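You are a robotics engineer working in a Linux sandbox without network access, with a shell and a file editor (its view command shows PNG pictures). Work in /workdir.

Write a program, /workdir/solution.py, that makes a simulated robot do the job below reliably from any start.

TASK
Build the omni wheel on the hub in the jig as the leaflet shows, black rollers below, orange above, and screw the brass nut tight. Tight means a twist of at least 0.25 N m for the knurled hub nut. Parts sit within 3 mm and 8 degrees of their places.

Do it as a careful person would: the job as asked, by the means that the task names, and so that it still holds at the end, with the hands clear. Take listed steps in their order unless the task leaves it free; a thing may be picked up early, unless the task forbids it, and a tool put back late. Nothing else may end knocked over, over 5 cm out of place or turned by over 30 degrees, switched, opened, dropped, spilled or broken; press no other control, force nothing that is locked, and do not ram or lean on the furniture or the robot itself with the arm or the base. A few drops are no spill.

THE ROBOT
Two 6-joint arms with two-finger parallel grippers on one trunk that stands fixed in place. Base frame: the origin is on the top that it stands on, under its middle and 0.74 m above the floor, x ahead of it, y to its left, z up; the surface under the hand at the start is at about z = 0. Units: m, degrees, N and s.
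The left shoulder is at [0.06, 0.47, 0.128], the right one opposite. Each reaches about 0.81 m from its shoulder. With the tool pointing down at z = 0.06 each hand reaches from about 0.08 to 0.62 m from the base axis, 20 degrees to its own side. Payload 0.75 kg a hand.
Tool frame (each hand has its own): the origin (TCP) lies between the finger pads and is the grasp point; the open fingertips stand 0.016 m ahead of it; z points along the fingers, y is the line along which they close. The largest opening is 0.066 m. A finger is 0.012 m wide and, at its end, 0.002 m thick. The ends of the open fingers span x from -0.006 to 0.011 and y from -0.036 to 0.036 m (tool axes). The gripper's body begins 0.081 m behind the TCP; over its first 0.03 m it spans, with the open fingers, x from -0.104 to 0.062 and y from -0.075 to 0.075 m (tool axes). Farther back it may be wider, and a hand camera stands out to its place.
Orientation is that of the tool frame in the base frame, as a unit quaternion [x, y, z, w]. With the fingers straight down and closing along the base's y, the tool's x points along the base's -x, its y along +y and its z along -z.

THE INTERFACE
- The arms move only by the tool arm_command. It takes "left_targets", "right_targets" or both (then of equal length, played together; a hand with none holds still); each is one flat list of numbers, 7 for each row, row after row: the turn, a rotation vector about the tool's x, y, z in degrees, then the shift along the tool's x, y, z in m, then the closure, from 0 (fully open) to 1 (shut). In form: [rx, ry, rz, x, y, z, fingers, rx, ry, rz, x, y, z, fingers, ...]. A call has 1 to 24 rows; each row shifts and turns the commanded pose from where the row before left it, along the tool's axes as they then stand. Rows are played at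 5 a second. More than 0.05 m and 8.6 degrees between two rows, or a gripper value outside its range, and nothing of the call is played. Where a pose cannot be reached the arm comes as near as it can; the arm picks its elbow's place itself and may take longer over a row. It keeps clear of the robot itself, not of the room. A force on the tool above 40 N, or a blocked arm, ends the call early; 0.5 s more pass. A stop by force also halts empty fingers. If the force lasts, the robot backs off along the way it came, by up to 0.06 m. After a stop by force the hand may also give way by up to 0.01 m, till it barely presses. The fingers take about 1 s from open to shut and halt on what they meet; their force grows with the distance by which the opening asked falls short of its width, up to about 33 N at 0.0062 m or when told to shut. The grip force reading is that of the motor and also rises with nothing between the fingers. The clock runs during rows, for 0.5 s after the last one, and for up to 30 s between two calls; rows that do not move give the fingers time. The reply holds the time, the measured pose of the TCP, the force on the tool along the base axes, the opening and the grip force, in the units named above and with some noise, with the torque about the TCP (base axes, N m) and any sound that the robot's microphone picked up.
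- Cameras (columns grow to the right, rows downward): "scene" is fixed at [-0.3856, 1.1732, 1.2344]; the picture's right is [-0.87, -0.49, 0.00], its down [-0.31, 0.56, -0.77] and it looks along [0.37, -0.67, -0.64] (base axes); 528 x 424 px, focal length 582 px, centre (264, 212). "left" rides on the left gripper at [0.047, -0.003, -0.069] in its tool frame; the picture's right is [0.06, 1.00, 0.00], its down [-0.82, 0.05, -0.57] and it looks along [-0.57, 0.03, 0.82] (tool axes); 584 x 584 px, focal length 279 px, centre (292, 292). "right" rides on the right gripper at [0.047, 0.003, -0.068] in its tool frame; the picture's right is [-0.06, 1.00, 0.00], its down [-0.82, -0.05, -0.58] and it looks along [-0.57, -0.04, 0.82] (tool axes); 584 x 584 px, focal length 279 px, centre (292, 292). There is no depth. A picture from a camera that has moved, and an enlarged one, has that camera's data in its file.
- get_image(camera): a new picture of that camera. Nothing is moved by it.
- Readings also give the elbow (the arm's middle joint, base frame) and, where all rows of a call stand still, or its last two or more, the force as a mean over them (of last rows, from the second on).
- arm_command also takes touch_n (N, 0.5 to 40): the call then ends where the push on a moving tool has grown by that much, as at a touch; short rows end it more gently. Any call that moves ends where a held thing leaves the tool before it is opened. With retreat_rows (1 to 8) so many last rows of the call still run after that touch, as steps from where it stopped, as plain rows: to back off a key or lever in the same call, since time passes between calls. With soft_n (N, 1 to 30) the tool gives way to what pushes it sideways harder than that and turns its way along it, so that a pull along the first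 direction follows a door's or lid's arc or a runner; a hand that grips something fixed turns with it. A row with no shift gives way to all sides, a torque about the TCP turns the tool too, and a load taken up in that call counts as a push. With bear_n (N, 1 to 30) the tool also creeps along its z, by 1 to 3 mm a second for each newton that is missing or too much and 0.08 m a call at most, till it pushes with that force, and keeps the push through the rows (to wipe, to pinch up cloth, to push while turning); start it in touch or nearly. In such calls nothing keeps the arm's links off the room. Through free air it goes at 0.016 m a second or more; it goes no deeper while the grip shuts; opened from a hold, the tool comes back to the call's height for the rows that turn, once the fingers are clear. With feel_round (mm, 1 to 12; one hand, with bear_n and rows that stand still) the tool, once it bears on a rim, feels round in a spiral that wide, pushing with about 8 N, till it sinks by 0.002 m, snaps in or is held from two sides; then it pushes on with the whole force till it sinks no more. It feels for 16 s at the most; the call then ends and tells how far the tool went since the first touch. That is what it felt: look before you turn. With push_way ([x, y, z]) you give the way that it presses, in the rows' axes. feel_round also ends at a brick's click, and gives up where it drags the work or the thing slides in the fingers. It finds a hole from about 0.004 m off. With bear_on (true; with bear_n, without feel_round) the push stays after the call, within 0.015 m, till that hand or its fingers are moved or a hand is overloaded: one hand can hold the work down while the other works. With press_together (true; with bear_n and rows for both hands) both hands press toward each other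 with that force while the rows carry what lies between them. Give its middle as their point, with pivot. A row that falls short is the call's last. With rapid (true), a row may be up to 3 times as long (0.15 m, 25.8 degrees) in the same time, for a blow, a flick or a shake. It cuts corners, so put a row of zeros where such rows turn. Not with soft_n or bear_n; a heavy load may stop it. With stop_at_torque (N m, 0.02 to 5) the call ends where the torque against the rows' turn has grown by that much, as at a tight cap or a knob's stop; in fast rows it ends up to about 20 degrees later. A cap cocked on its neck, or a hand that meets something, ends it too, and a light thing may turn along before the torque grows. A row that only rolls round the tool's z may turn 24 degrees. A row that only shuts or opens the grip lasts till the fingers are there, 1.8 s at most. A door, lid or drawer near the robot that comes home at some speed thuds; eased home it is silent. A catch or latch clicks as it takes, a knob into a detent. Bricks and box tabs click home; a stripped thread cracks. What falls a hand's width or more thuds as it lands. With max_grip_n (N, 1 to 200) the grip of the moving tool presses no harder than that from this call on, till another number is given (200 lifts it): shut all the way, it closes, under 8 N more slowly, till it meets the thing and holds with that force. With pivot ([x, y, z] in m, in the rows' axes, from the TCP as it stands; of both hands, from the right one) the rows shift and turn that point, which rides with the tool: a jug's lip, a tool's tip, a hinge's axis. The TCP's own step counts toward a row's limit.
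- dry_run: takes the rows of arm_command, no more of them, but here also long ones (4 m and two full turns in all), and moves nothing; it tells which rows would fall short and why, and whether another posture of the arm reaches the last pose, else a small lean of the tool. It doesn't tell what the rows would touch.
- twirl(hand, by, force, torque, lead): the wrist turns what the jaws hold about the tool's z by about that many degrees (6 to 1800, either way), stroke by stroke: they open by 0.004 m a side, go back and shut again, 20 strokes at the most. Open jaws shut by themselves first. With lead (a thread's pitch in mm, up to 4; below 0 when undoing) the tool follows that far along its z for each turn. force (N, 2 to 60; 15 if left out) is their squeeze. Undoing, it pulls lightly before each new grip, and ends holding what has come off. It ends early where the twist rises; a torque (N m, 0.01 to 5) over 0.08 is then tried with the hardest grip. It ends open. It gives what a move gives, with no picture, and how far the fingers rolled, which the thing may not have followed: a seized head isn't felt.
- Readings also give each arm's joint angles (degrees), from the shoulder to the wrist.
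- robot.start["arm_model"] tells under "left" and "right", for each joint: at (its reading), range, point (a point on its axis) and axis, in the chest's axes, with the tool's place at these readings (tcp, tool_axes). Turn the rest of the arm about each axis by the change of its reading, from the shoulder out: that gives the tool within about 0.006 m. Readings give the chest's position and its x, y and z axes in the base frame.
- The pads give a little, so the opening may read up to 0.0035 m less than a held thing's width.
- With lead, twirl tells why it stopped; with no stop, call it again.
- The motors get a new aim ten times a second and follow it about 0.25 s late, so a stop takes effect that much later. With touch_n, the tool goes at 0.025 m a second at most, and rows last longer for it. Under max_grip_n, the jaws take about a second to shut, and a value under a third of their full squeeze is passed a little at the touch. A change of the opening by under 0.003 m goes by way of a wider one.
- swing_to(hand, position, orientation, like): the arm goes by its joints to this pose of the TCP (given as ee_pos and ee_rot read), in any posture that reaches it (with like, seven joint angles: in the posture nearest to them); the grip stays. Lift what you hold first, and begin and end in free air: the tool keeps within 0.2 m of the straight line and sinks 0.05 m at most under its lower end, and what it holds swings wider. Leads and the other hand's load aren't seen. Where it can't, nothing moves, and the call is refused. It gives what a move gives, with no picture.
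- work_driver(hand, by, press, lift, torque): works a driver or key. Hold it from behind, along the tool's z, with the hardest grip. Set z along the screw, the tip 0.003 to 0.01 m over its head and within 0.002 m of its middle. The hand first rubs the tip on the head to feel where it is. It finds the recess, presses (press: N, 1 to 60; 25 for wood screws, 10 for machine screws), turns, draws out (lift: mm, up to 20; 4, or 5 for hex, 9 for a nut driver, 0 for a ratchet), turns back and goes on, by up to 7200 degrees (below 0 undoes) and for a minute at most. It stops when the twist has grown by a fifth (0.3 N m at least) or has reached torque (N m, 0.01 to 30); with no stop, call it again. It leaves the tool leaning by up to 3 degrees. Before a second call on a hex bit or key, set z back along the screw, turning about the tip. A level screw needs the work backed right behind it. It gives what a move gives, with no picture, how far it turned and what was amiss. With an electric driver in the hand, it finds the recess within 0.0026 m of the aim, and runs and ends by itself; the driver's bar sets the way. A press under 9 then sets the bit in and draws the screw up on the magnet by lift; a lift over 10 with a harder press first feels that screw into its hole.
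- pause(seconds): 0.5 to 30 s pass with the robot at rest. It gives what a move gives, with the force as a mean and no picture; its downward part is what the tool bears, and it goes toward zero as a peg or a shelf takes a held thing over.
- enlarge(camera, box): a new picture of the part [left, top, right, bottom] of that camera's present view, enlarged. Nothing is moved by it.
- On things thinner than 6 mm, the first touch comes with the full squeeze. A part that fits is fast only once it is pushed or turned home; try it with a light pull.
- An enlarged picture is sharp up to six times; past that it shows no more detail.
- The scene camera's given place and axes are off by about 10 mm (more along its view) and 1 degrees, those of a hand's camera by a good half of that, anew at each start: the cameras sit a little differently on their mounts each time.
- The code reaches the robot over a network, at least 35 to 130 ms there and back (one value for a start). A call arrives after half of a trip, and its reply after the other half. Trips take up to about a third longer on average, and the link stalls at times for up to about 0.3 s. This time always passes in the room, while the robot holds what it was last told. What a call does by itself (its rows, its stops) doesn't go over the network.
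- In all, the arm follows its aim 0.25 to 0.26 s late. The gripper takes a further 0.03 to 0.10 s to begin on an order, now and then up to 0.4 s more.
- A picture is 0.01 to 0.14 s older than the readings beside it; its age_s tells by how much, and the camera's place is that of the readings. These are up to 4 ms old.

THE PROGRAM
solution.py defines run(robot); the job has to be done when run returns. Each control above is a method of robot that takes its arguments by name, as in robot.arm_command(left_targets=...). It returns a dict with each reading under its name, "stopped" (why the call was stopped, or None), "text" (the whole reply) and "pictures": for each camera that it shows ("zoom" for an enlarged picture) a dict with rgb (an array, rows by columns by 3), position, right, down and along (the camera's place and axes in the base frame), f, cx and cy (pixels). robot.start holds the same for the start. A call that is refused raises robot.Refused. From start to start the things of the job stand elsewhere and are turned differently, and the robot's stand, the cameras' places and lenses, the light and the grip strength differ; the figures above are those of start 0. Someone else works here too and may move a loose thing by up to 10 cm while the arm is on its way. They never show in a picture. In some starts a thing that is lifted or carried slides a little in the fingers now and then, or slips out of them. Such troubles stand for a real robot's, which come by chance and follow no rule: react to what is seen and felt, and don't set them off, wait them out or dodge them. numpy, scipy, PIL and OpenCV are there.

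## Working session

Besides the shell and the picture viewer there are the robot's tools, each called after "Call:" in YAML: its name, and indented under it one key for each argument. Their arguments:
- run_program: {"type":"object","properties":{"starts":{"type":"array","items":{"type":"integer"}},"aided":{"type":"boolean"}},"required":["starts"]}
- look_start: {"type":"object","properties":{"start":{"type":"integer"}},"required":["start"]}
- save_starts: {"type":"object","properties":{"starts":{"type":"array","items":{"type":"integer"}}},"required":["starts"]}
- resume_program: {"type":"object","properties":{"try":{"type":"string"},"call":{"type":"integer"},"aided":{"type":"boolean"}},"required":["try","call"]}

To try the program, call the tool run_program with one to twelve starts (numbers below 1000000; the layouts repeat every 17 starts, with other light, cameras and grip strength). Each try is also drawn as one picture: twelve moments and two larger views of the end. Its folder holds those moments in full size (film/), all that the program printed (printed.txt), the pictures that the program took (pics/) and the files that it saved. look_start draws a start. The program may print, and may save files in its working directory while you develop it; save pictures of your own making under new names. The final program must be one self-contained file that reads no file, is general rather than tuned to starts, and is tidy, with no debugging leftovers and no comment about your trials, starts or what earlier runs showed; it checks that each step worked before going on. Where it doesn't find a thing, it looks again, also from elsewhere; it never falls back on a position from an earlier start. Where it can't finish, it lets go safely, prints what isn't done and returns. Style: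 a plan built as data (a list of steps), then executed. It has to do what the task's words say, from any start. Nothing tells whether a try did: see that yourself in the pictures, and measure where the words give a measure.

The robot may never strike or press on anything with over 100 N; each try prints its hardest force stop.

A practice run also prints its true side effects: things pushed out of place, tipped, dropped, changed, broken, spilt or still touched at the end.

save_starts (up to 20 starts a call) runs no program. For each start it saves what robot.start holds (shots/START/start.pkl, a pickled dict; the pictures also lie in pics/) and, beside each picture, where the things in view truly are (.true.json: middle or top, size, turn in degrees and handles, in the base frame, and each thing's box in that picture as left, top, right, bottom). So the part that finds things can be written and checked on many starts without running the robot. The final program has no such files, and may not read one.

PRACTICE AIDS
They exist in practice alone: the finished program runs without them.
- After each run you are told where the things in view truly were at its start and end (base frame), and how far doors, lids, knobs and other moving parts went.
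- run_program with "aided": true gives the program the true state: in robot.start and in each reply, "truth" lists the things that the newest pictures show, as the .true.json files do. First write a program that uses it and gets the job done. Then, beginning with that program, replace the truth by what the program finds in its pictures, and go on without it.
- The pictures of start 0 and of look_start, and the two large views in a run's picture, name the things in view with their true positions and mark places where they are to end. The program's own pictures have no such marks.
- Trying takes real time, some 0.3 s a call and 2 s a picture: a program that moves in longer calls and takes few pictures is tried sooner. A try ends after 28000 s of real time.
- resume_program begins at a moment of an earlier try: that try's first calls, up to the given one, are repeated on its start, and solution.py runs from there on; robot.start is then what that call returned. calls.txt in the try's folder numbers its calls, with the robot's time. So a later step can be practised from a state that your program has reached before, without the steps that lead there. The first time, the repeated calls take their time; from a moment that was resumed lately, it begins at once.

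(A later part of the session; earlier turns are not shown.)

View /workdir/tmp/m1.png

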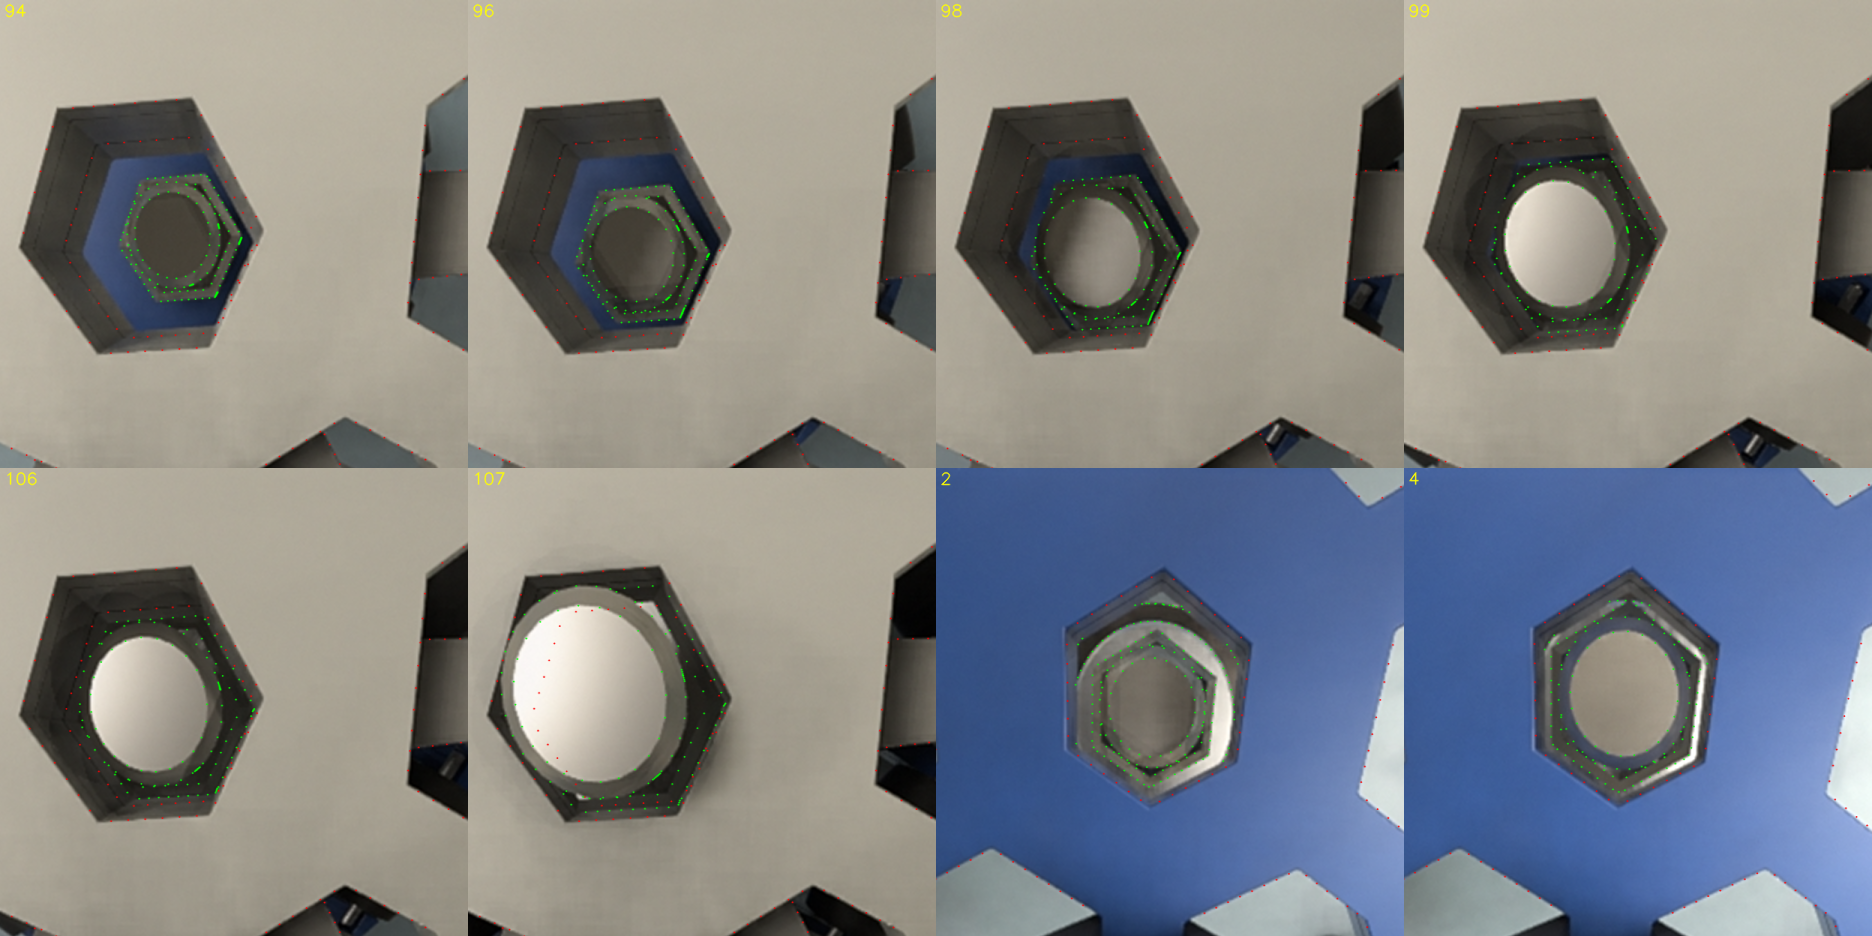

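```bash
cd /workdir && ls && wc -l src/*.py && cat build.sh mk.sh && cat src/a_base.py src/b_shapes.py
```

```text
build.sh
data
dev.py
exp.py
exp_survey.py
fit0.py
lib.py
mk.sh
offline.py
pics
runs
shapefit.py
shots
show.py
solution.py
src
start0
states
t1.py
t10.py
t11.py
t12.py
t13.py
t14.py
t15.py
t16.py
t17.py
t18.py
t19.py
t2.py
t20.py
t21.py
t22.py
t22b.py
t23.py
t24.py
t3.py
t4.py
t5.py
t6.py
t7.py
t8.py
t9.py
tmp
tools.py
xlib.py
   83 src/a_base.py
  180 src/b_shapes.py
  130 src/c_vision.py
   70 src/d_parts.py
   50 src/e_kin.py
  152 src/f_arm.py
  237 src/g_sight.py
  191 src/h_world.py
  206 src/i_plan.py
  311 src/j_steps.py
   34 src/k_plan.py
 1644 total
#!/bin/bash
cd /workdir; cat src/[a-z]_*.py > lib.py
#!/bin/bash
# mk.sh [exp file] : development build, with cached surveys
cd /workdir; ./build.sh
cp -n runs/*/*.state states/ 2>/dev/null
python - <<P
import glob,base64,os
S={os.path.basename(f)[:-6]:base64.b64encode(open(f,'rb').read()).decode() for f in glob.glob('states/*.state')} if not os.environ.get('FRESH') else {}
open('solution.py','w').write(open('lib.py').read()+'\nSTATES=%r\n'%S+open('dev.py').read()+open('${1:-exp.py}').read())
P
python -c "import solution"
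from dataclasses import dataclass

import cv2
import numpy as np
from scipy.optimize import least_squares
from scipy.spatial.transform import Rotation

MM = 0.001
EX, EY, EZ = np.eye(3)


# ---------------------------------------------------------------- geometry

def turn(axis, degrees):
    """Rotation matrix about a unit axis."""
    return cv2.Rodrigues(np.asarray(axis, float) * np.radians(degrees))[0]


def pose(rot=None, pos=(0, 0, 0)):
    out = np.eye(4)
    if rot is not None:
        out[:3, :3] = rot
    out[:3, 3] = pos
    return out


def shift(x=0.0, y=0.0, z=0.0):
    return pose(None, (x, y, z))


def spin(axis, degrees):
    return pose(turn(axis, degrees))


def inv(T):
    return pose(T[:3, :3].T, -T[:3, :3].T @ T[:3, 3])


def apply(T, points):
    return np.asarray(points) @ T[:3, :3].T + T[:3, 3]


def rotvec(rot):
    return cv2.Rodrigues(np.ascontiguousarray(rot[:3, :3]))[0][:, 0]


def twist(v):
    """Pose from a shift (m) and a rotation vector (rad)."""
    return pose(cv2.Rodrigues(np.array(v[3:], float))[0], v[:3])


def untwist(T):
    return np.concatenate([T[:3, 3], rotvec(T)])


def norm(v):
    return float(np.linalg.norm(v))


def unit(v):
    return v / (np.linalg.norm(v, axis=-1, keepdims=True) + 1e-12)


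def angle_of(rot):
    return float(np.degrees(norm(rotvec(rot))))


def heading(v):
    return float(np.degrees(np.arctan2(v[1], v[0])))


def wrap(degrees, period=360.0):
    return (degrees + period / 2) % period - period / 2


def rotation_between(a, b):
    axis = np.cross(a, b)
    return turn(unit(axis), np.degrees(np.arctan2(norm(axis), np.dot(a, b))))


def spread(*sigmas):
    """Standard deviations of a pose, from three in mm and three in degrees."""
    return np.concatenate([np.array(sigmas[:3]) * MM, np.radians(sigmas[3:])])


# ---------------------------------------------------------------- shapes of the parts

RIM = 73.5 * MM
SKIN_STEP = 5 * MM
SLOT_MID, SLOT_HALF, SLOT_END = 63.05 * MM, 2.5 * MM, 26.2 * MM


def ring(radius, corners=48, start=0.0):
    a = np.radians(start) + np.arange(corners) * 2 * np.pi / corners
    return radius * np.stack([np.cos(a), np.sin(a)], 1)


def hexagon(flat):
    """Hexagon with a flat side toward x."""
    return ring(flat / np.cos(np.pi / 6), 6, 30.0)


def star(first_pocket, pocket, slotted):
    """Outline of a plate with six roller pockets; `pocket` gives two corners of one, in mm."""
    side = [*np.array(pocket) * MM]
    half = side[1][1]
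    if slotted:
        near, far = SLOT_MID - SLOT_HALF, SLOT_MID + SLOT_HALF
        side += [(near, half), (near, SLOT_END), (far, SLOT_END), (far, half)]
    a = np.arcsin(half / RIM)
    arc = [(RIM * np.cos(t), RIM * np.sin(t)) for t in np.linspace(a, np.pi / 3 - a, 5)]
    back = np.array(side[::-1]) * (1, -1) @ turn(EZ, 60)[:2, :2].T
    sector = np.vstack([side, arc, back])
    return np.vstack([sector @ turn(EZ, first_pocket + 60 * k)[:2, :2].T for k in range(6)])


def along_outline(outline, step):
    """Evenly spaced points on a closed outline, clear of its corners, with their directions."""
    points, ways = [], []
    for a, b in zip(outline, np.roll(outline, -1, 0)):
        count = max(1, int(round(norm(b - a) / step)))
        points.append(a + (np.arange(count)[:, None] + 0.75) / (count + 0.5) * (b - a))
        ways.append(np.tile(unit(b - a), (count, 1)))
    return np.vstack(points), np.vstack(ways)


def lifted(flat, z):
    return np.column_stack([flat, np.full(len(flat), z)])


class Prism:
    """An outline, with or without a hole, drawn up from one height to another."""
    CELL = 0.25 * MM

    def __init__(self, outline, low, high, hole=None, step=2.5 * MM, foot=False):
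        self.low, self.high, self.outline = low, high, outline
        loops = [outline] if hole is None else [outline, hole[::-1]]
        points, ways = (np.vstack(v) for v in zip(*(along_outline(k, step) for k in loops)))
        self.points, self.ways = lifted(points, high), lifted(ways, 0.0)
        self.outward = np.cross(self.ways, EZ)
        self.foot = foot
        self.reach = np.abs(outline).max() + 2 * MM
        size = int(2 * self.reach / self.CELL) + 1
        solid = np.zeros((size, size), np.uint8)
        for loop, value in zip(loops, (1, 0)):
            cv2.fillPoly(solid, [np.int32((loop + self.reach) / self.CELL * 16)], value, shift=4)
        self.solid = cv2.erode(solid, np.ones((3, 3), np.uint8)).astype(bool)

    def edges(self, eye):
        points, ways = self.points, self.ways
        if self.foot:
            facing = np.einsum("ij,ij->i", self.outward, unit(eye - points)) > 0.1
            points = np.vstack([points, points[facing] - EZ * (self.high - self.low)])
            ways = np.vstack([ways, ways[facing]])
        return points, ways

    def hides(self, points, eye):
        ray = eye - points
        rise = np.maximum(ray[:, 2], 1e-6)
        first = np.clip((self.low - points[:, 2]) / rise, 0, 1)
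        last = np.clip((self.high - 0.2 * MM - points[:, 2]) / rise, 0, 1)
        part = first[:, None] + (last - first)[:, None] * np.linspace(0.05, 1, 8)
        flat = points[:, None, :2] + part[..., None] * ray[:, None, :2]
        cell = np.clip(np.rint((flat + self.reach) / self.CELL).astype(int), 0, len(self.solid) - 1)
        return self.solid[cell[..., 1], cell[..., 0]].any(1) & (last > first)

    def skin(self):
        step = int(SKIN_STEP / self.CELL)
        face = np.argwhere(self.solid[::step, ::step])[:, ::-1] * step * self.CELL - self.reach
        return np.vstack([self.points, lifted(self.points[::2, :2], self.low), lifted(face, self.high)])


class Lathe:
    """A round body about z, from (height, radius) pairs; `rims` are its sharp circles, likewise."""

    def __init__(self, profile, rims, step=2.0 * MM, bore=0.0):
        self.z, self.r = np.array(profile, float).T
        self.bore = bore
        count = max(2, int(round((self.z[-1] - self.z[0]) / step)))
        self.stations = self.z[0] + (np.arange(count) + 0.5) / count * (self.z[-1] - self.z[0])
        circles = [ring(r, max(8, int(2 * np.pi * r / step))) for _, r in rims]
        self.points = np.vstack([lifted(c, z) for c, (z, _) in zip(circles, rims)] + [np.zeros((0, 3))])
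        self.ways = unit(np.cross(EZ, self.points))

    def radius(self, z):
        return np.interp(z, self.z, self.r, left=0.0, right=0.0)

    def edges(self, eye):
        z, tiny = self.stations, 0.2 * MM
        r = self.radius(z)
        slope = (self.radius(z + tiny) - self.radius(z - tiny)) / (2 * tiny)
        cosine = (r + slope * (eye[2] - z)) / max(norm(eye[:2]), 1e-9)
        z, r, slope, cosine = (v[np.abs(cosine) < 0.98] for v in (z, r, slope, cosine))
        points, ways = [self.points], [self.ways]
        for side in (1, -1):
            a = np.arctan2(eye[1], eye[0]) + side * np.arccos(cosine)
            points.append(np.column_stack([r * np.cos(a), r * np.sin(a), z]))
            ways.append(unit(np.column_stack([slope * np.cos(a), slope * np.sin(a), np.ones(len(a))])))
        return np.vstack(points), np.vstack(ways)

    def hides(self, points, eye):
        way = unit(eye - points)
        size = np.hypot(self.r.max(), (self.z[-1] - self.z[0]) / 2)
        nearest = np.einsum("ij,ij->i", EZ * (self.z[0] + self.z[-1]) / 2 - points, way)
        first = np.maximum(nearest - size, 0.0)
        last = np.maximum(nearest + size, first)
        length = first[:, None] + (last - first)[:, None] * np.linspace(0.0, 1.0, 28) ** 1.3
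        probe = points[:, None] + (length[..., None] + 0.4 * MM) * way[:, None]
        away = np.hypot(probe[..., 0], probe[..., 1])
        return ((away < self.radius(probe[..., 2]) - 0.08 * MM) & (away >= self.bore)).any(1)

    def skin(self):
        heights = np.linspace(self.z[0], self.z[-1], int((self.z[-1] - self.z[0]) / SKIN_STEP) + 2)
        return np.vstack([lifted(ring(r, int(2 * np.pi * r / SKIN_STEP) + 3), z)
                          for z, r in zip(heights, self.radius(heights))])


class Wire:
    """Straight edges that hide nothing."""

    def __init__(self, lines, step=1.5 * MM):
        points, ways = [], []
        for a, b in np.array(lines, float):
            count = max(1, int(round(norm(b - a) / step)))
            points.append(a + (np.arange(count)[:, None] + 1.0) / (count + 1) * (b - a))
            ways.append(np.tile(unit(b - a), (count, 1)))
        self.points, self.ways = np.vstack(points), np.vstack(ways)

    def edges(self, eye):
        return self.points, self.ways

    def hides(self, points, eye):
        return np.zeros(len(points), bool)

    def skin(self):
        return self.points


class Group:
    """Shapes at fixed places; those in `covers` hide edges but add none."""

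    def __init__(self, parts, covers=()):
        def placed(items):
            return [p if isinstance(p, tuple) else (p, np.eye(4)) for p in items]
        self.parts, self.covers = placed(parts), placed(covers)

    def edges(self, eye):
        all_points, all_ways = [], []
        for shape, T in self.parts:
            points, ways = shape.edges(apply(inv(T), eye))
            all_points.append(apply(T, points))
            all_ways.append(ways @ T[:3, :3].T)
        return np.vstack(all_points), np.vstack(all_ways)

    def hides(self, points, eye):
        hidden = np.zeros(len(points), bool)
        for shape, T in self.parts + self.covers:
            back = inv(T)
            hidden |= shape.hides(apply(back, points), apply(back, eye))
        return hidden

    def skin(self):
        return np.vstack([apply(T, shape.skin()) for shape, T in self.parts])
```

```bash
cd /workdir && cat src/c_vision.py src/d_parts.py
```

```text
# ---------------------------------------------------------------- pictures and edge fitting

class Picture:
    """A camera picture. Poses fitted in it are in the camera's frame (right, down, along)."""

    def __init__(self, data):
        self.rgb = np.asarray(data["rgb"])
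        self.f, self.centre = float(data["f"]), np.array([data["cx"], data["cy"]], float) - 0.5
        self.size = np.array(self.rgb.shape[1::-1])
        axes = np.column_stack([data["right"], data["down"], data["along"]])
        self.stated = pose(Rotation.from_matrix(axes).as_matrix(), data["position"])
        self.tone = np.sqrt(cv2.GaussianBlur(self.rgb.astype(np.float32), (0, 0), 0.8) + 6.0)
        self.blind = np.zeros(self.rgb.shape[:2], bool)
        self._slopes = {}

    def pixels(self, points):
        return points[..., :2] / np.maximum(points[..., 2:], 1e-3) * self.f + self.centre

    def rays(self, pixels):
        flat = (np.asarray(pixels, float) - self.centre) / self.f
        return np.concatenate([flat, np.ones(flat.shape[:-1] + (1,))], -1)

    def shows(self, pixels, border=3):
        inside = ((pixels >= border) & (pixels <= self.size - 1 - border)).all(-1)
        cell = np.clip(np.rint(pixels).astype(int), 0, self.size - 1)
        return inside & ~self.blind[cell[..., 1], cell[..., 0]]

    def read(self, image, pixels):
        pixels = pixels.astype(np.float32)
        return cv2.remap(image, pixels[..., 0], pixels[..., 1], cv2.INTER_LINEAR, borderMode=cv2.BORDER_REPLICATE)

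    def slopes(self, blur):
        """Edge strength, capped and blurred, for each of eight edge directions."""
        if blur not in self._slopes:
            gx, gy = (cv2.Sobel(self.tone, cv2.CV_32F, *d, scale=0.125) for d in ((1, 0), (0, 1)))
            xx, yy, xy = (gx * gx).sum(2), (gy * gy).sum(2), (gx * gy).sum(2)
            power = np.sqrt(xx + yy)
            level = np.where(self.blind, 0, power ** 2 / (power ** 2 + 0.2 ** 2)).astype(np.float32)
            way = np.arctan2(2 * xy, xx - yy)
            layers = [level * np.maximum(np.cos(way - k * np.pi / 4), 0) ** 2 for k in range(8)]
            self._slopes[blur] = np.stack([cv2.GaussianBlur(v - 0.25 * level, (0, 0), blur) for v in layers])
        return self._slopes[blur]


def visible_edges(pic, shape, T, covers=(), most=900):
    """Edge points of a shape that the picture shows: own frame, pixels, and pixel normals."""
    eye = inv(T)[:3, 3]
    points, ways = shape.edges(eye)
    points, ways = points[::len(points) // most + 1], ways[::len(points) // most + 1]
    seen = apply(T, points)
    pixels = pic.pixels(seen)
    keep = pic.shows(pixels) & (seen[:, 2] > 0.02)
    keep[keep] = ~shape.hides(points[keep], eye)
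    for cover, place in covers:
        keep[keep] = ~cover.hides(apply(inv(place), seen[keep]), inv(place)[:3, 3])
    run = unit(pic.pixels(apply(T, points + 1e-4 * ways)) - pixels)[keep]
    return points[keep], pixels[keep], np.column_stack([-run[:, 1], run[:, 0]])


def edge_offsets(pic, pixels, normals, reach):
    """Edges met along each normal: their offsets (px) and strengths, the strongest five."""
    steps = np.arange(-int(reach) - 2, int(reach) + 3, dtype=float)
    line = pixels[:, None] + steps[None, :, None] * normals[:, None]
    side = normals[:, None, ::-1] * (1, -1)
    tone = sum(pic.read(pic.tone, line + k * side) for k in (-1.5, 0.0, 1.5)) / 3
    slope = np.linalg.norm(tone[:, 2:] - tone[:, :-2], axis=2) / 2
    before, here, after = slope[:, :-2], slope[:, 1:-1], slope[:, 2:]
    peak = (here > before) & (here >= after) & pic.shows(line[:, 2:-2], 1)
    offset = steps[2:-2] + np.clip(0.5 * (before - after) / np.minimum(before - 2 * here + after, -1e-6), -0.5, 0.5)
    strength = np.where(peak & (here > 0.06), here ** 2 / (here ** 2 + 0.22 ** 2), 0.0)
    best = np.argsort(-strength, axis=1)[:, :5]
    return np.take_along_axis(offset, best, 1), np.take_along_axis(strength, best, 1)


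class Fit:
    def __init__(self, T, score=0.0, count=0, info=None):
        self.T, self.score, self.count = T, score, count
        self.info = np.zeros((6, 6)) if info is None else info


def slide(pic, shape, T, reach, covers=()):
    """Move a shape across the picture, by up to `reach` metres, to where its edges match best."""
    points, pixels, normals = visible_edges(pic, shape, T, covers, 200)
    if len(points) < 8:
        return Fit(T)
    middle = apply(T, points.mean(0))
    radius = reach * pic.f / middle[2]
    step = max(1, int(radius / 14))
    layers = pic.slopes(max(1.5, float(step)))
    way = np.rint(np.arctan2(normals[:, 1], normals[:, 0]) / np.pi * 8).astype(int) % 8
    grid = np.arange(-int(radius / step + 1), int(radius / step + 1) + 1) * step
    cell = np.rint(pixels).astype(int)
    cols = np.clip(cell[:, :1] + grid, 0, pic.size[0] - 1)
    rows = np.clip(cell[:, 1:] + grid, 0, pic.size[1] - 1)
    match = layers[way[:, None, None], rows[:, :, None], cols[:, None, :]].mean(0)
    match *= 1 - 0.15 * (grid[:, None] ** 2 + grid[None] ** 2) / grid[-1] ** 2
    row, col = np.unravel_index(match.argmax(), match.shape)
    move = np.array([grid[col], grid[row], 0.0]) * middle[2] / pic.f
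    return Fit(pose(T[:3, :3], T[:3, 3] + move), float(match.max()), len(points))


def refine(pic, shape, T, sigma, reach=2.5 * MM, covers=(), prior=None):
    """Fit a shape's edges to the picture's, held to the prior pose by `sigma` (own frame)."""
    prior = T if prior is None else prior
    stiff = np.diag(1 / np.asarray(sigma) ** 2)
    fit = Fit(T)
    for shrink in (1.0, 0.6, 0.35, 0.2, 0.0, 0.0):
        points, pixels, normals = visible_edges(pic, shape, T, covers, 300 if shrink else 900)
        if len(points) < 8:
            return Fit(T)
        scale = pic.f / np.median(apply(T, points)[:, 2])
        fine = max(0.9, 0.25 * MM * scale)
        width = max(fine, shrink * reach * scale)
        offsets, strength = edge_offsets(pic, pixels, normals, 2.5 * width)
        for _ in range(3):
            seen = apply(T, points)
            miss = offsets - np.einsum("ij,ij->i", pic.pixels(seen) - pixels, normals)[:, None]
            like = strength * np.exp(-0.5 * (miss / width) ** 2)
            pick = like.argmax(1)[:, None]
            miss, weight = np.take_along_axis(miss, pick, 1)[:, 0], like.max(1)
            pull = np.column_stack([normals, -np.einsum("ij,ij->i", normals, seen[:, :2] / seen[:, 2:])])
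            pull = (pull * pic.f / seen[:, 2:]) @ T[:3, :3]
            jac = np.hstack([pull, np.cross(points, pull)])
            info = (jac.T * weight) @ jac / (4 * width ** 2)
            push = jac.T @ (weight * miss) / (4 * width ** 2) + stiff @ untwist(inv(T) @ prior)
            T = T @ twist(np.linalg.solve(info + stiff, push))
        fit = Fit(T, float(weight.mean()), len(points), info)
    return fit


# ---------------------------------------------------------------- models of the parts

ROLLER_RADIUS, NUT_HEIGHT = 12.7 * MM, 14 * MM
SLOT_DEPTH = 5 * MM
FLANGE_TOP, HEX_TOP, STUD_TOP = 34.6 * MM, 89 * MM, 104.9 * MM
PAD = np.array([3.5, 0.0, 0.0]) * MM


def millimetres(values):
    return np.array(values, float) * MM


def plate_layer(first_pocket, slotted, low, high):
    outline = star(first_pocket, [(34, 11), (48, 19 if slotted else 20)], slotted)
    return Prism(outline, low * MM, high * MM, hexagon(13.3 * MM))


def roller_shape():
    """A barrel with a pin through it, along x."""
    along = np.linspace(-18, 18, 13)
    barrel = millimetres(np.column_stack([along, 12.7 - 2.45 * (along / 18) ** 2]))
    parts = [Lathe(barrel, barrel[[0, -1]])]
    parts += [Lathe(millimetres([(a, 1.9), (b, 1.9)]), millimetres([(end, 1.9)]))
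              for a, b, end in ((18, 25, 25), (-25, -18, -25))]
    return Group([(part, spin(EY, 90)) for part in parts])


def jig_shape():
    """The jig with the hub in it; x is along its foot plate and square to two flats of the hub."""
    foot = millimetres([(59.4, 34.6), (-59.4, 34.6), (-59.4, -34.6), (59.4, -34.6)])
    corners = hexagon(13.05 * MM)
    return Group([Prism(foot, 0.0, 5.6 * MM, step=3 * MM),
                  Lathe(millimetres([(5.6, 30), (30.5, 30)]), millimetres([(30.5, 30)])),
                  Lathe(millimetres([(30.5, 25.1), (34.6, 25.1)]), millimetres([(34.6, 25.1)])),
                  Prism(corners, FLANGE_TOP, 86.75 * MM, step=2 * MM),
                  Prism(hexagon(11 * MM), 86.75 * MM, HEX_TOP, step=2 * MM),
                  Wire([[(*c, FLANGE_TOP), (*c, 86.75 * MM)] for c in corners], 3 * MM),
                  Lathe(millimetres([(89, 9.93), (102.9, 9.93), (104.9, 7.95)]),
                        millimetres([(102.9, 9.93), (104.9, 7.95)]))])


def finger_edges(opening):
    """The outline of both fingertips as the hand's camera sees it, in the tool frame."""
    lines = millimetres([[(8.8, 1.4, 15.5), (14.3, 13.6, -12)], [(8.8, 0, 15.5), (8.8, 1.4, 15.5)],
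                         [(8.8, 0, 15.5), (-1.2, 0, 15.5)], [(-1.2, 0, 15.5), (-17.6, 4.6, -30)]])
    lines += EY * opening / 2
    return Wire(np.vstack([lines, lines * (1, -1, 1)]), 0.8 * MM)


def finger_corners(opening):
    """Corner points of each finger, in the tool frame."""
    one = millimetres([(8.8, 0, 15.5), (8.8, 1.4, 15.5), (-1.2, 0, 15.5), (14.3, 13.6, -12), (-17.6, 4.6, -30),
                       (-25, 8, -45), (21, 8, -45), (21, 25, -33), (-25, 25, -33), (21, 65, -55), (-25, 65, -55)])
    one += EY * opening / 2
    return one, one * (1, -1, 1)


SHAPES = {
    "jig": jig_shape(),
    "blue": Group([plate_layer(0, True, 0, 12)]),
    "white": Group([plate_layer(0, False, 0, 12), plate_layer(30, True, 12, 30)]),
    "green": Group([plate_layer(30, False, 0, 12)]),
    "black": roller_shape(),
    "orange": roller_shape(),
    "nut": Lathe(millimetres([(0, 20.7), (13, 20.7), (14, 20.1)]),
                 millimetres([(0, 20.7), (14, 20.1), (14, 10.4)]), bore=10.4 * MM),
}
SKINS = {kind: shape.skin() for kind, shape in SHAPES.items()}
```

```bash
cd /workdir && cat src/e_kin.py src/f_arm.py
```

```text
# ---------------------------------------------------------------- the arms

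class Chain:
    """Kinematics of one arm, from the model that the robot gives."""

    def __init__(self, model, chest):
        self.used = [k for k, (low, high) in enumerate(model["range"]) if high > low]
        self.zero = np.radians(np.array(model["at"])[self.used])
        self.limits = np.radians(np.array(model["range"])[self.used])
        self.points = apply(chest, np.array(model["point"])[self.used])
        self.axes = unit(np.array(model["axis"])[self.used]) @ chest[:3, :3].T
        tool = Rotation.from_matrix(np.array(model["tool_axes"]).T).as_matrix()
        self.tool = chest @ pose(tool, model["tcp"])
        self.shoulder, elbow, wrist = self.points[[1, 2, 4]]
        self.span, self.hand = norm(elbow - self.shoulder) + norm(wrist - elbow), norm(self.tool[:3, 3] - wrist)

    def forward(self, q):
        """Tool pose, and each joint's point and axis."""
        rot, pos = np.eye(3), np.zeros(3)
        points, axes = np.empty((6, 3)), np.empty((6, 3))
        for k in range(6):
            points[k], axes[k] = rot @ self.points[k] + pos, rot @ self.axes[k]
            rot = rot @ cv2.Rodrigues(self.axes[k] * (q[k] - self.zero[k]))[0]
            pos = points[k] - rot @ self.points[k]
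        return pose(rot, pos) @ self.tool, points, axes

    def jacobian(self, q):
        T, points, axes = self.forward(q)
        return T, np.vstack([np.cross(axes, T[:3, 3] - points).T, axes.T])

    def inverse(self, target, q):
        """Joint angles near `q` that give the pose, or None. Joint limits are not applied."""
        q = np.array(q, float)
        for _ in range(40):
            T, jac = self.jacobian(q)
            miss = np.concatenate([target[:3, 3] - T[:3, 3], cv2.Rodrigues(target[:3, :3] @ T[:3, :3].T)[0][:, 0]])
            if norm(miss) < 1e-6:
                return q
            step = np.linalg.solve(jac.T @ jac + 1e-6 * np.eye(6), jac.T @ miss)
            q += step * min(1.0, 0.5 / np.abs(step).max())
            q[2] = max(q[2], 0.02)
        return None

    def slack(self, q):
        """Degrees from the nearest joint limit."""
        if q is None:
            return -90.0
        return float(np.degrees(np.minimum(q - self.limits[:, 0], self.limits[:, 1] - q).min()))


class Trouble(Exception):
    """A step did not work as planned."""


FULL_OPENING = 66 * MM
DOWN = np.diag([-1.0, 1.0, -1.0])

# Degrees by which a joint's aim has to lead the joint while it turns forward (first row) or backward:
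# a fixed part, and a part for each metre of lever that the hand's weight has about the joint.
LEAD_FIXED = np.array([[0.17, 0.26, -0.18, 0.15, 0.3, 0.25], [-0.17, 0.25, -0.85, -0.15, -0.25, -0.25]])
LEAD_BY_LEVER = np.array([[0, 1.1, 0, 0, 3.3, 0], [0, 4.4, 0, 0, 2.0, 0]])


class Arm:
    """One arm. Poses are true poses of the tool: the readings, corrected by the calibration."""

    def __init__(self, robot, side):
        start = robot.start
        self.robot, self.side = robot, side
        self.sign = 1 if side == "left" else -1
        self.chain = Chain(start["arm_model"][side], pose(np.array(start["chest axes"]).T, start["chest position"]))
        self.offsets = np.zeros(6)
        self.take(start)
        self.lens = Picture(start["pictures"][side])
        self.stated_mount = inv(self.read) @ self.lens.stated
        self.mount = self.stated_mount.copy()
        self.closure = 0.0
        self.aim = self.q.copy()
        self.parked = self.solve(self.outward(5 * self.sign, 0.22, 0.24))

    def take(self, reply):
        """Keep the readings of a reply."""
        side = self.side
        self.read = pose(Rotation.from_quat(reply[side + "_ee_rot"]).as_matrix(), reply[side + "_ee_pos"])
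        listed = np.radians(np.array(reply[side + "_joint angles"])[self.chain.used])
        solved = self.chain.inverse(self.read, listed)
        self.q = listed if solved is None else solved
        self.opening = float(reply[side + "_opening"])
        self.reply = reply
        return reply

    def at(self, q):
        return self.chain.forward(q + self.offsets)[0]

    @property
    def tool(self):
        return self.at(self.q)

    def facing(self, point):
        """Heading from the shoulder to a point."""
        return heading(np.asarray(point)[:2] - self.chain.shoulder[:2])

    def distance(self, point):
        return norm(np.asarray(point)[:2] - self.chain.shoulder[:2])

    def outward(self, azimuth, radius, z, lean=0.0, roll=0.0):
        """A pose given about the shoulder, with the fingers leaning outward."""
        around = turn(EZ, azimuth)
        place = around @ [radius, 0, z] + self.chain.shoulder * (1, 1, 0)
        return pose(around @ turn(EY, -lean) @ turn(EZ, roll) @ DOWN, place)

    def solve(self, T, near=None):
        """Joint readings that put the tool at a pose, or None."""
        if near is None:
            azimuth = self.facing(T[:3, 3])
            roll = heading(-T[:3, 0]) - azimuth
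            near = np.radians([-self.sign * azimuth, 10, 80, 0, 80, self.sign * wrap(roll)])
        q = self.chain.inverse(T, near + self.offsets)
        return None if q is None else q - self.offsets

    def leads(self, q):
        return np.radians(LEAD_FIXED + LEAD_BY_LEVER * self.chain.jacobian(q)[1][2])

    def resting(self, q):
        """The aim under which the joints stay at `q` with their friction unloaded."""
        return q + self.leads(q).mean(0)

    def swing(self, q):
        """Go to joint angles through free air; afterwards the commanded pose is known exactly."""
        forward, backward = self.leads(q)
        share = np.clip(0.5 + np.degrees(q - self.q), 0, 1)
        aim = q + share * forward + (1 - share) * backward
        T = self.chain.forward(aim)[0]
        like = np.zeros(7)
        like[self.chain.used] = np.degrees(aim)
        try:
            self.take(self.robot.swing_to(hand=self.side, position=T[:3, 3].tolist(), like=like.tolist(),
                                          orientation=Rotation.from_matrix(T[:3, :3]).as_quat().tolist()))
        except self.robot.Refused as refusal:
            raise Trouble("the %s arm may not swing there: %s" % (self.side, refusal)) from None
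        self.aim = aim
        self.check_stop()

    def check_stop(self):
        if self.reply["stopped"]:
            self.aim = self.resting(self.q)
            raise Trouble("the %s arm was stopped: %s" % (self.side, self.reply["stopped"]))

    def play(self, aims, **options):
        """Send joint aims as rows."""
        rows, last = [], self.chain.forward(self.aim)[0]
        for aim in aims:
            step = untwist(inv(last) @ self.chain.forward(aim)[0])
            count = int(max(norm(step[:3]) / 0.04, np.degrees(norm(step[3:])) / 7.5)) + 1
            for part in np.arange(1, count + 1) / count:
                T = self.chain.forward(self.aim + part * (aim - self.aim))[0]
                step = untwist(inv(last) @ T)
                rows.append([*np.degrees(step[3:]), *step[:3], self.closure])
                last = T
            self.aim = np.array(aim)
        for chunk in np.array_split(np.array(rows), (len(rows) + 23) // 24):
            self.take(self.robot.arm_command(**{self.side + "_targets": chunk.ravel().tolist()}, **options))
            self.check_stop()

    def follow(self, path, extra=0.0):
        """Run along joint angles, each aim set ahead by the joint's friction, and come to rest at the end."""
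        mark, way, aims = self.q.copy(), np.zeros(6), []
        for q, ahead in zip(path, path[1:] + path[-1:]):
            moving = np.abs(ahead - mark) > np.radians(0.04)
            way = np.where(moving, np.sign(ahead - mark), way)
            mark = np.where(moving, q, mark)
            forward, backward = self.leads(q)
            aims.append(mark + (forward + backward) / 2 + way * ((forward - backward) / 2 + extra))
        self.play(aims + aims[-1:] + [aims[-1] - way * (0.75 * (forward - backward) / 2 + extra)])

    def move(self, *poses, step=6 * MM):
        """Go through poses along straight lines."""
        path, q, start = [], self.q, self.tool
        for T in poses:
            whole = untwist(inv(start) @ T)
            count = int(max(norm(whole[:3]) / step, np.degrees(norm(whole[3:])) / 4)) + 1
            for part in np.arange(1, count + 1) / count:
                q = self.solve(start @ twist(part * whole), q)
                if self.chain.slack(q) < 1:
                    raise Trouble("the %s arm cannot reach the pose" % self.side)
                path.append(q)
            start = T
        self.follow(path)

    def back_off(self, distance):
        """Draw the fingers back, and make the commanded pose known again."""
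        if distance:
            self.move(self.tool @ shift(z=-distance), step=10 * MM)
        self.swing(self.q)

    def grip(self, opening):
        closure = float(np.clip(1 - opening / FULL_OPENING, 0, 1))
        if abs(closure - self.closure) > 0.01:
            self.closure = closure
            self.play([self.aim] * 2)
```

```bash
cd /workdir && cat src/g_sight.py
```

```text
# ---------------------------------------------------------------- finding things

CELL = 3 * MM
TABLE_X, TABLE_Y = np.arange(-0.12, 0.75, CELL), np.arange(-0.75, 0.87, CELL)
TABLE = np.stack(np.meshgrid(TABLE_X, TABLE_Y, indexing="ij"), -1)
ROLLERS, PLATES = ("black", "orange"), ("blue", "white", "green")


@dataclass
class Looks:
    """How to find one kind of thing: where its colour shows, how big it is, and which turns to try."""
    height: float
    radius: float
    fill: float
    rest: float
    period: float
    turns: int
    score: float


LOOKS = {
    "jig": Looks(10 * MM, 40 * MM, 0.45, 0.0, 180, 18, 0.55),
    "blue": Looks(10 * MM, 70 * MM, 0.3, 0.0, 60, 8, 0.55),
    "white": Looks(20 * MM, 70 * MM, 0.35, 0.0, 60, 8, 0.5),
    "green": Looks(10 * MM, 70 * MM, 0.3, 0.0, 60, 8, 0.55),
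    "black": Looks(15 * MM, 12 * MM, 0.4, ROLLER_RADIUS, 180, 10, 0.55),
    "orange": Looks(15 * MM, 12 * MM, 0.4, ROLLER_RADIUS, 180, 10, 0.55),
    "nut": Looks(10 * MM, 20 * MM, 0.15, 0.0, 360, 1, 0.55),
}


def table_colour(samples):
    """The table's colour among log colours: the coolest large patch that is neither dark nor vivid."""
    light, warm, green = samples.mean(1), samples[:, 0] - samples[:, 2], samples @ (-0.5, 1, -0.5)
    dull = (light > np.percentile(light, 80) - 0.7) & (warm > -0.6) & (green < 0.2)
    if dull.sum() > 20:
        samples = samples[dull & (np.abs(warm - np.percentile(warm[dull], 15, method="nearest")) < 0.09)]
    return np.median(samples, 0)


class View(Picture):
    """A picture from a hand's camera, with the fingers masked out."""

    def __init__(self, data, arm):
        super().__init__(data)
        self.arm = arm
        self.q = arm.chain.inverse(self.stated @ inv(arm.stated_mount), arm.q)
        self.opening = arm.opening
        self._colours = None

    def mask_fingers(self):
        mask = np.zeros(self.blind.shape, np.uint8)
        for corners in finger_corners(self.opening):
            hull = cv2.convexHull(np.int32(self.pixels(apply(inv(self.arm.mount), corners))))
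            cv2.fillConvexPoly(mask, hull, 1)
            cv2.polylines(mask, [hull], True, 1, int(2 * (2 + 0.006 * self.f)))
        self.blind = mask > 0
        return self

    @property
    def camera(self):
        return self.arm.chain.forward(self.q + self.arm.offsets)[0] @ self.arm.mount

    def local(self, T):
        return inv(self.camera) @ T

    def from_above(self, image, height):
        """An image laid on the table's grid at a height, and which cells the picture shows from near by."""
        back, eye = inv(self.camera), self.camera[:3, 3]
        lens = np.array([[self.f, 0, self.centre[0]], [0, self.f, self.centre[1]], [0, 0, 1]])
        plane = np.column_stack([back[:3, 1] * CELL, back[:3, 0] * CELL, apply(back, (*TABLE[0, 0], height))])
        laid, shown = (cv2.warpPerspective(layer.astype(np.float32), lens @ plane, TABLE.shape[1::-1],
                                           flags=cv2.INTER_LINEAR | cv2.WARP_INVERSE_MAP) for layer in (image, ~self.blind))
        x, y, z = TABLE_X[:, None] - eye[0], TABLE_Y[None] - eye[1], height - eye[2]
        ahead = x * back[2, 0] + y * back[2, 1] + z * back[2, 2]
        return laid, (shown > 0.99) & (ahead > 0.03) & (x * x + y * y + z * z < 0.5 ** 2)

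    def colours(self):
        """Masks of each kind's colour, judged against the colour of the table."""
        if self._colours is None:
            log = np.log(cv2.GaussianBlur(self.rgb.astype(np.float32), (0, 0), 1.0) + 8)
            laid, shown = self.from_above(log, 0.0)
            samples = laid[shown & (TABLE[..., 0] > 0.08) & (TABLE[..., 0] < 0.5) & (np.abs(TABLE[..., 1]) < 0.6)]
            samples = samples if len(samples) > 200 else log[~self.blind]
            r, g, b = np.moveaxis(log - table_colour(samples), 2, 0)
            light, warm, green = (r + g + b) / 3, r - b, g - (r + b) / 2
            plain = (warm < 0.5) & (np.abs(green) < 0.12)
            self._colours = {
                "table": (np.abs(warm) < 0.09) & (np.abs(green) < 0.05) & (light > -0.8),
                "wood": (warm > 0.5) & (r - g < 0.55) & (light > -0.6),
                "paper": plain & (warm > 0.08) & (light > -0.25),
                "jig": plain & ((warm > 0.1) | (light < -0.7)),
                "blue": (warm < -0.25) & (green < 0.15),
                "white": plain & ((warm > 0.08) | (light > 0.3)) & (light > -0.7),
                "green": (green > 0.25) & (warm < 0.3),
                "black": plain & (warm > -0.05) & (light < -0.45),
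                "orange": (warm > 0.7) & (r - g > 0.55),
                "nut": (warm > 0.4) & (r - g < 0.55) & (green > 0.06),
            }
        return self._colours


def patch_sum(image, radius):
    size = 2 * int(round(0.88 * radius / CELL)) + 1
    return cv2.boxFilter(image.astype(np.float32), -1, (size, size), normalize=False)


def colour_spots(view, kind, floor=0.0):
    """Places on the table where a patch of the kind's colour and size shows, the likeliest first."""
    looks = LOOKS[kind]
    colour, shown = view.from_above(view.colours()[kind], floor + looks.height)
    radii = looks.radius + millimetres([0, 14, 26])
    (inner, near, far), areas = ([patch_sum(layer, r) for r in radii] for layer in (colour * shown, shown))
    match = inner / max(areas[0].max(), 1) - (far - near) / np.maximum(areas[2] - areas[1], 1)
    spots = []
    while match.max() > looks.fill and len(spots) < (12 if kind in ROLLERS else 3):
        row, col = np.unravel_index(match.argmax(), match.shape)
        spots.append(TABLE[row, col])
        cv2.circle(match, (int(col), int(row)), int(1.6 * looks.radius / CELL), 0, -1)
    return spots


def lying_spread(kind, T):
    """How far a part that lies on the table may be from its expected pose T in the camera's frame."""
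    height = 4 if norm(T[:3, 3]) < 0.2 else 1
    return spread(8, 8, height, 0.1, 12, 15) if kind in ROLLERS else spread(8, 8, height, 1.5, 1.5, 8)


def has_colour(view, kind, T):
    """Whether a roller that was fitted at T is of its kind's colour. Other parts are told by their shapes."""
    if kind not in ROLLERS:
        return True
    pixels = view.pixels(apply(T, SKINS[kind] * 0.55))
    pixels = pixels[view.shows(pixels)]
    return len(pixels) > 0 and view.read(view.colours()[kind].astype(np.float32), pixels[None]).mean() > 0.5


def fit_at(view, kind, spot, rough=False, floor=0.0):
    """Fit a thing of a kind that lies near a spot on the table. `rough`: the arm isn't calibrated yet."""
    looks, shape = LOOKS[kind], SHAPES[kind]
    guesses = []
    for scale in (0.92, 1.0, 1.08) if rough else (1.0,):
        for yaw in np.arange(looks.turns) * looks.period / looks.turns:
            T = view.local(pose(turn(EZ, yaw), (*spot, floor + looks.rest)))
            guesses.append(slide(view, shape, pose(T[:3, :3], scale * T[:3, 3]), max(10 * MM, 0.5 * looks.radius)))
    guesses.sort(key=lambda guess: -guess.score)
    sigma = spread(20, 20, 20, 4, 4, 10) if rough else lying_spread(kind, guesses[0].T)
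    fits = [refine(view, shape, guess.T, sigma, 3 * MM) for guess in guesses[:3 if looks.turns > 1 else 1]]
    return refine(view, shape, max(fits, key=lambda fit: fit.score).T, sigma, 1.5 * MM)


def fit_again(view, shape, T, sigma, reach, covers=()):
    """Fit a shape that is expected at T in the camera's frame, give or take `reach`."""
    guesses = T, slide(view, shape, T, reach, covers).T
    fits = [refine(view, shape, guess, sigma, 2 * MM, covers, T) for guess in guesses]
    return refine(view, shape, max(fits, key=lambda fit: fit.score).T, sigma, 1 * MM, covers, T)


def in_view(view, kind, T, covers=()):
    """The share of a thing's edges that lies in the picture and clear of the fingers and the covers."""
    points = SHAPES[kind].edges(inv(T)[:3, 3])[0]
    seen = apply(T, points[::len(points) // 60 + 1])
    shown = view.shows(view.pixels(seen)) & (seen[:, 2] > 0.02)
    for cover, place in covers:
        shown &= ~cover.hides(apply(inv(place), seen), inv(place)[:3, 3])
    return float(shown.mean())


def detect(view, kind, rough=False):
    """The best fit of a plate or the jig in a view, or None."""
    fits = [fit_at(view, kind, spot, rough) for spot in colour_spots(view, kind)[:2]]
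    fits = [fit for fit in fits if fit.score > LOOKS[kind].score and in_view(view, kind, fit.T) > 0.6]
    return max(fits, key=lambda fit: fit.score, default=None)


# ---------------------------------------------------------------- calibration

def fit_fingers(view, opening):
    """The tool's pose in the camera's frame, from the fingertips."""
    shape, prior, sigma = finger_edges(opening), inv(view.arm.stated_mount), spread(10, 10, 10, 0.7, 0.7, 0.7)
    guesses = [slide(view, shape, pose(prior[:3, :3], scale * prior[:3, 3]), 20 * MM)
               for scale in np.arange(0.72, 1.3, 0.035)]
    guesses.sort(key=lambda guess: -guess.score)
    fits = [refine(view, shape, guess.T, sigma, 2 * MM, prior=prior) for guess in guesses[:4]]
    return refine(view, shape, max(fits, key=lambda fit: fit.score).T, sigma, 1 * MM, prior=prior)


def sight(views, kinds, rough=False):
    """All (view, kind, fit) sightings of some kinds."""
    sightings = [(view, kind, detect(view, kind, rough)) for view in views for kind in kinds]
    return [sighting for sighting in sightings if sighting[2]]


def turned_like(sighting, jig):
    """A sighting of the jig, given a half turn if that makes it agree with a pose of the jig."""
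    view, kind, fit = sighting
    if (view.camera @ fit.T)[:3, 0] @ jig[:3, 0] < 0:
        flip = np.diag([-1, -1, 1, -1, -1, 1])
        fit = Fit(fit.T @ spin(EZ, 180), fit.score, fit.count, flip @ fit.info @ flip)
    return view, kind, fit


def upright(T, z=0.0):
    """A pose set level, at a height."""
    return pose(turn(EZ, heading(T[:3, 0])), (T[0, 3], T[1, 3], z))


def calibrate(arms, sightings, jig):
    """Joint offsets and camera mounts of the arms, and the jig's pose, from (view, kind, fit) sightings.

    The fingers are fixed to the tool, the jig stands still, and plates lie flat on the table.
    """
    floors = [spread(0.2, 0.2, 0.5, 0.4, 0.4, 0.4) if kind == "fingers" else spread(0.3, 0.3, 0.5, 0.1, 0.1, 0.1) for _, kind, _ in sightings]
    parts = [[2, 3, 4] if kind in PLATES else list(range(6)) for _, kind, _ in sightings]
    weights = [np.linalg.cholesky(np.linalg.inv((np.linalg.inv(fit.info + np.eye(6)) + np.diag(floor**2))[np.ix_(part, part)])).T
               for (_, _, fit), part, floor in zip(sightings, parts, floors)]
    scales = np.concatenate([np.radians(np.full(6, 1.2)), spread(8, 8, 8, 0.6, 0.6, 0.6)])

    def settle(values):
        for arm, own in zip(arms, values[3:].reshape(-1, 12) * scales):
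            arm.offsets, arm.mount = own[:6], arm.stated_mount @ twist(own[6:])
        return jig @ pose(turn(EZ, values[2]), (values[0] * 0.01, values[1] * 0.01, 0))

    def misses(values):
        hub, out = settle(values), [values[3:]]
        for (view, kind, fit), part, weight in zip(sightings, parts, weights):
            seen = (view.arm.mount if kind == "fingers" else view.camera) @ fit.T
            expected = np.eye(4) if kind == "fingers" else hub if kind == "jig" else upright(seen)
            out.append(weight @ untwist(inv(seen) @ expected)[part])
        return np.concatenate(out)

    values = np.zeros(3 + 12 * len(arms))
    for loss, scale in (("soft_l1", 3.0), ("cauchy", 2.5)):
        values = least_squares(misses, values, loss=loss, f_scale=scale, max_nfev=40).x
    return settle(values)
```

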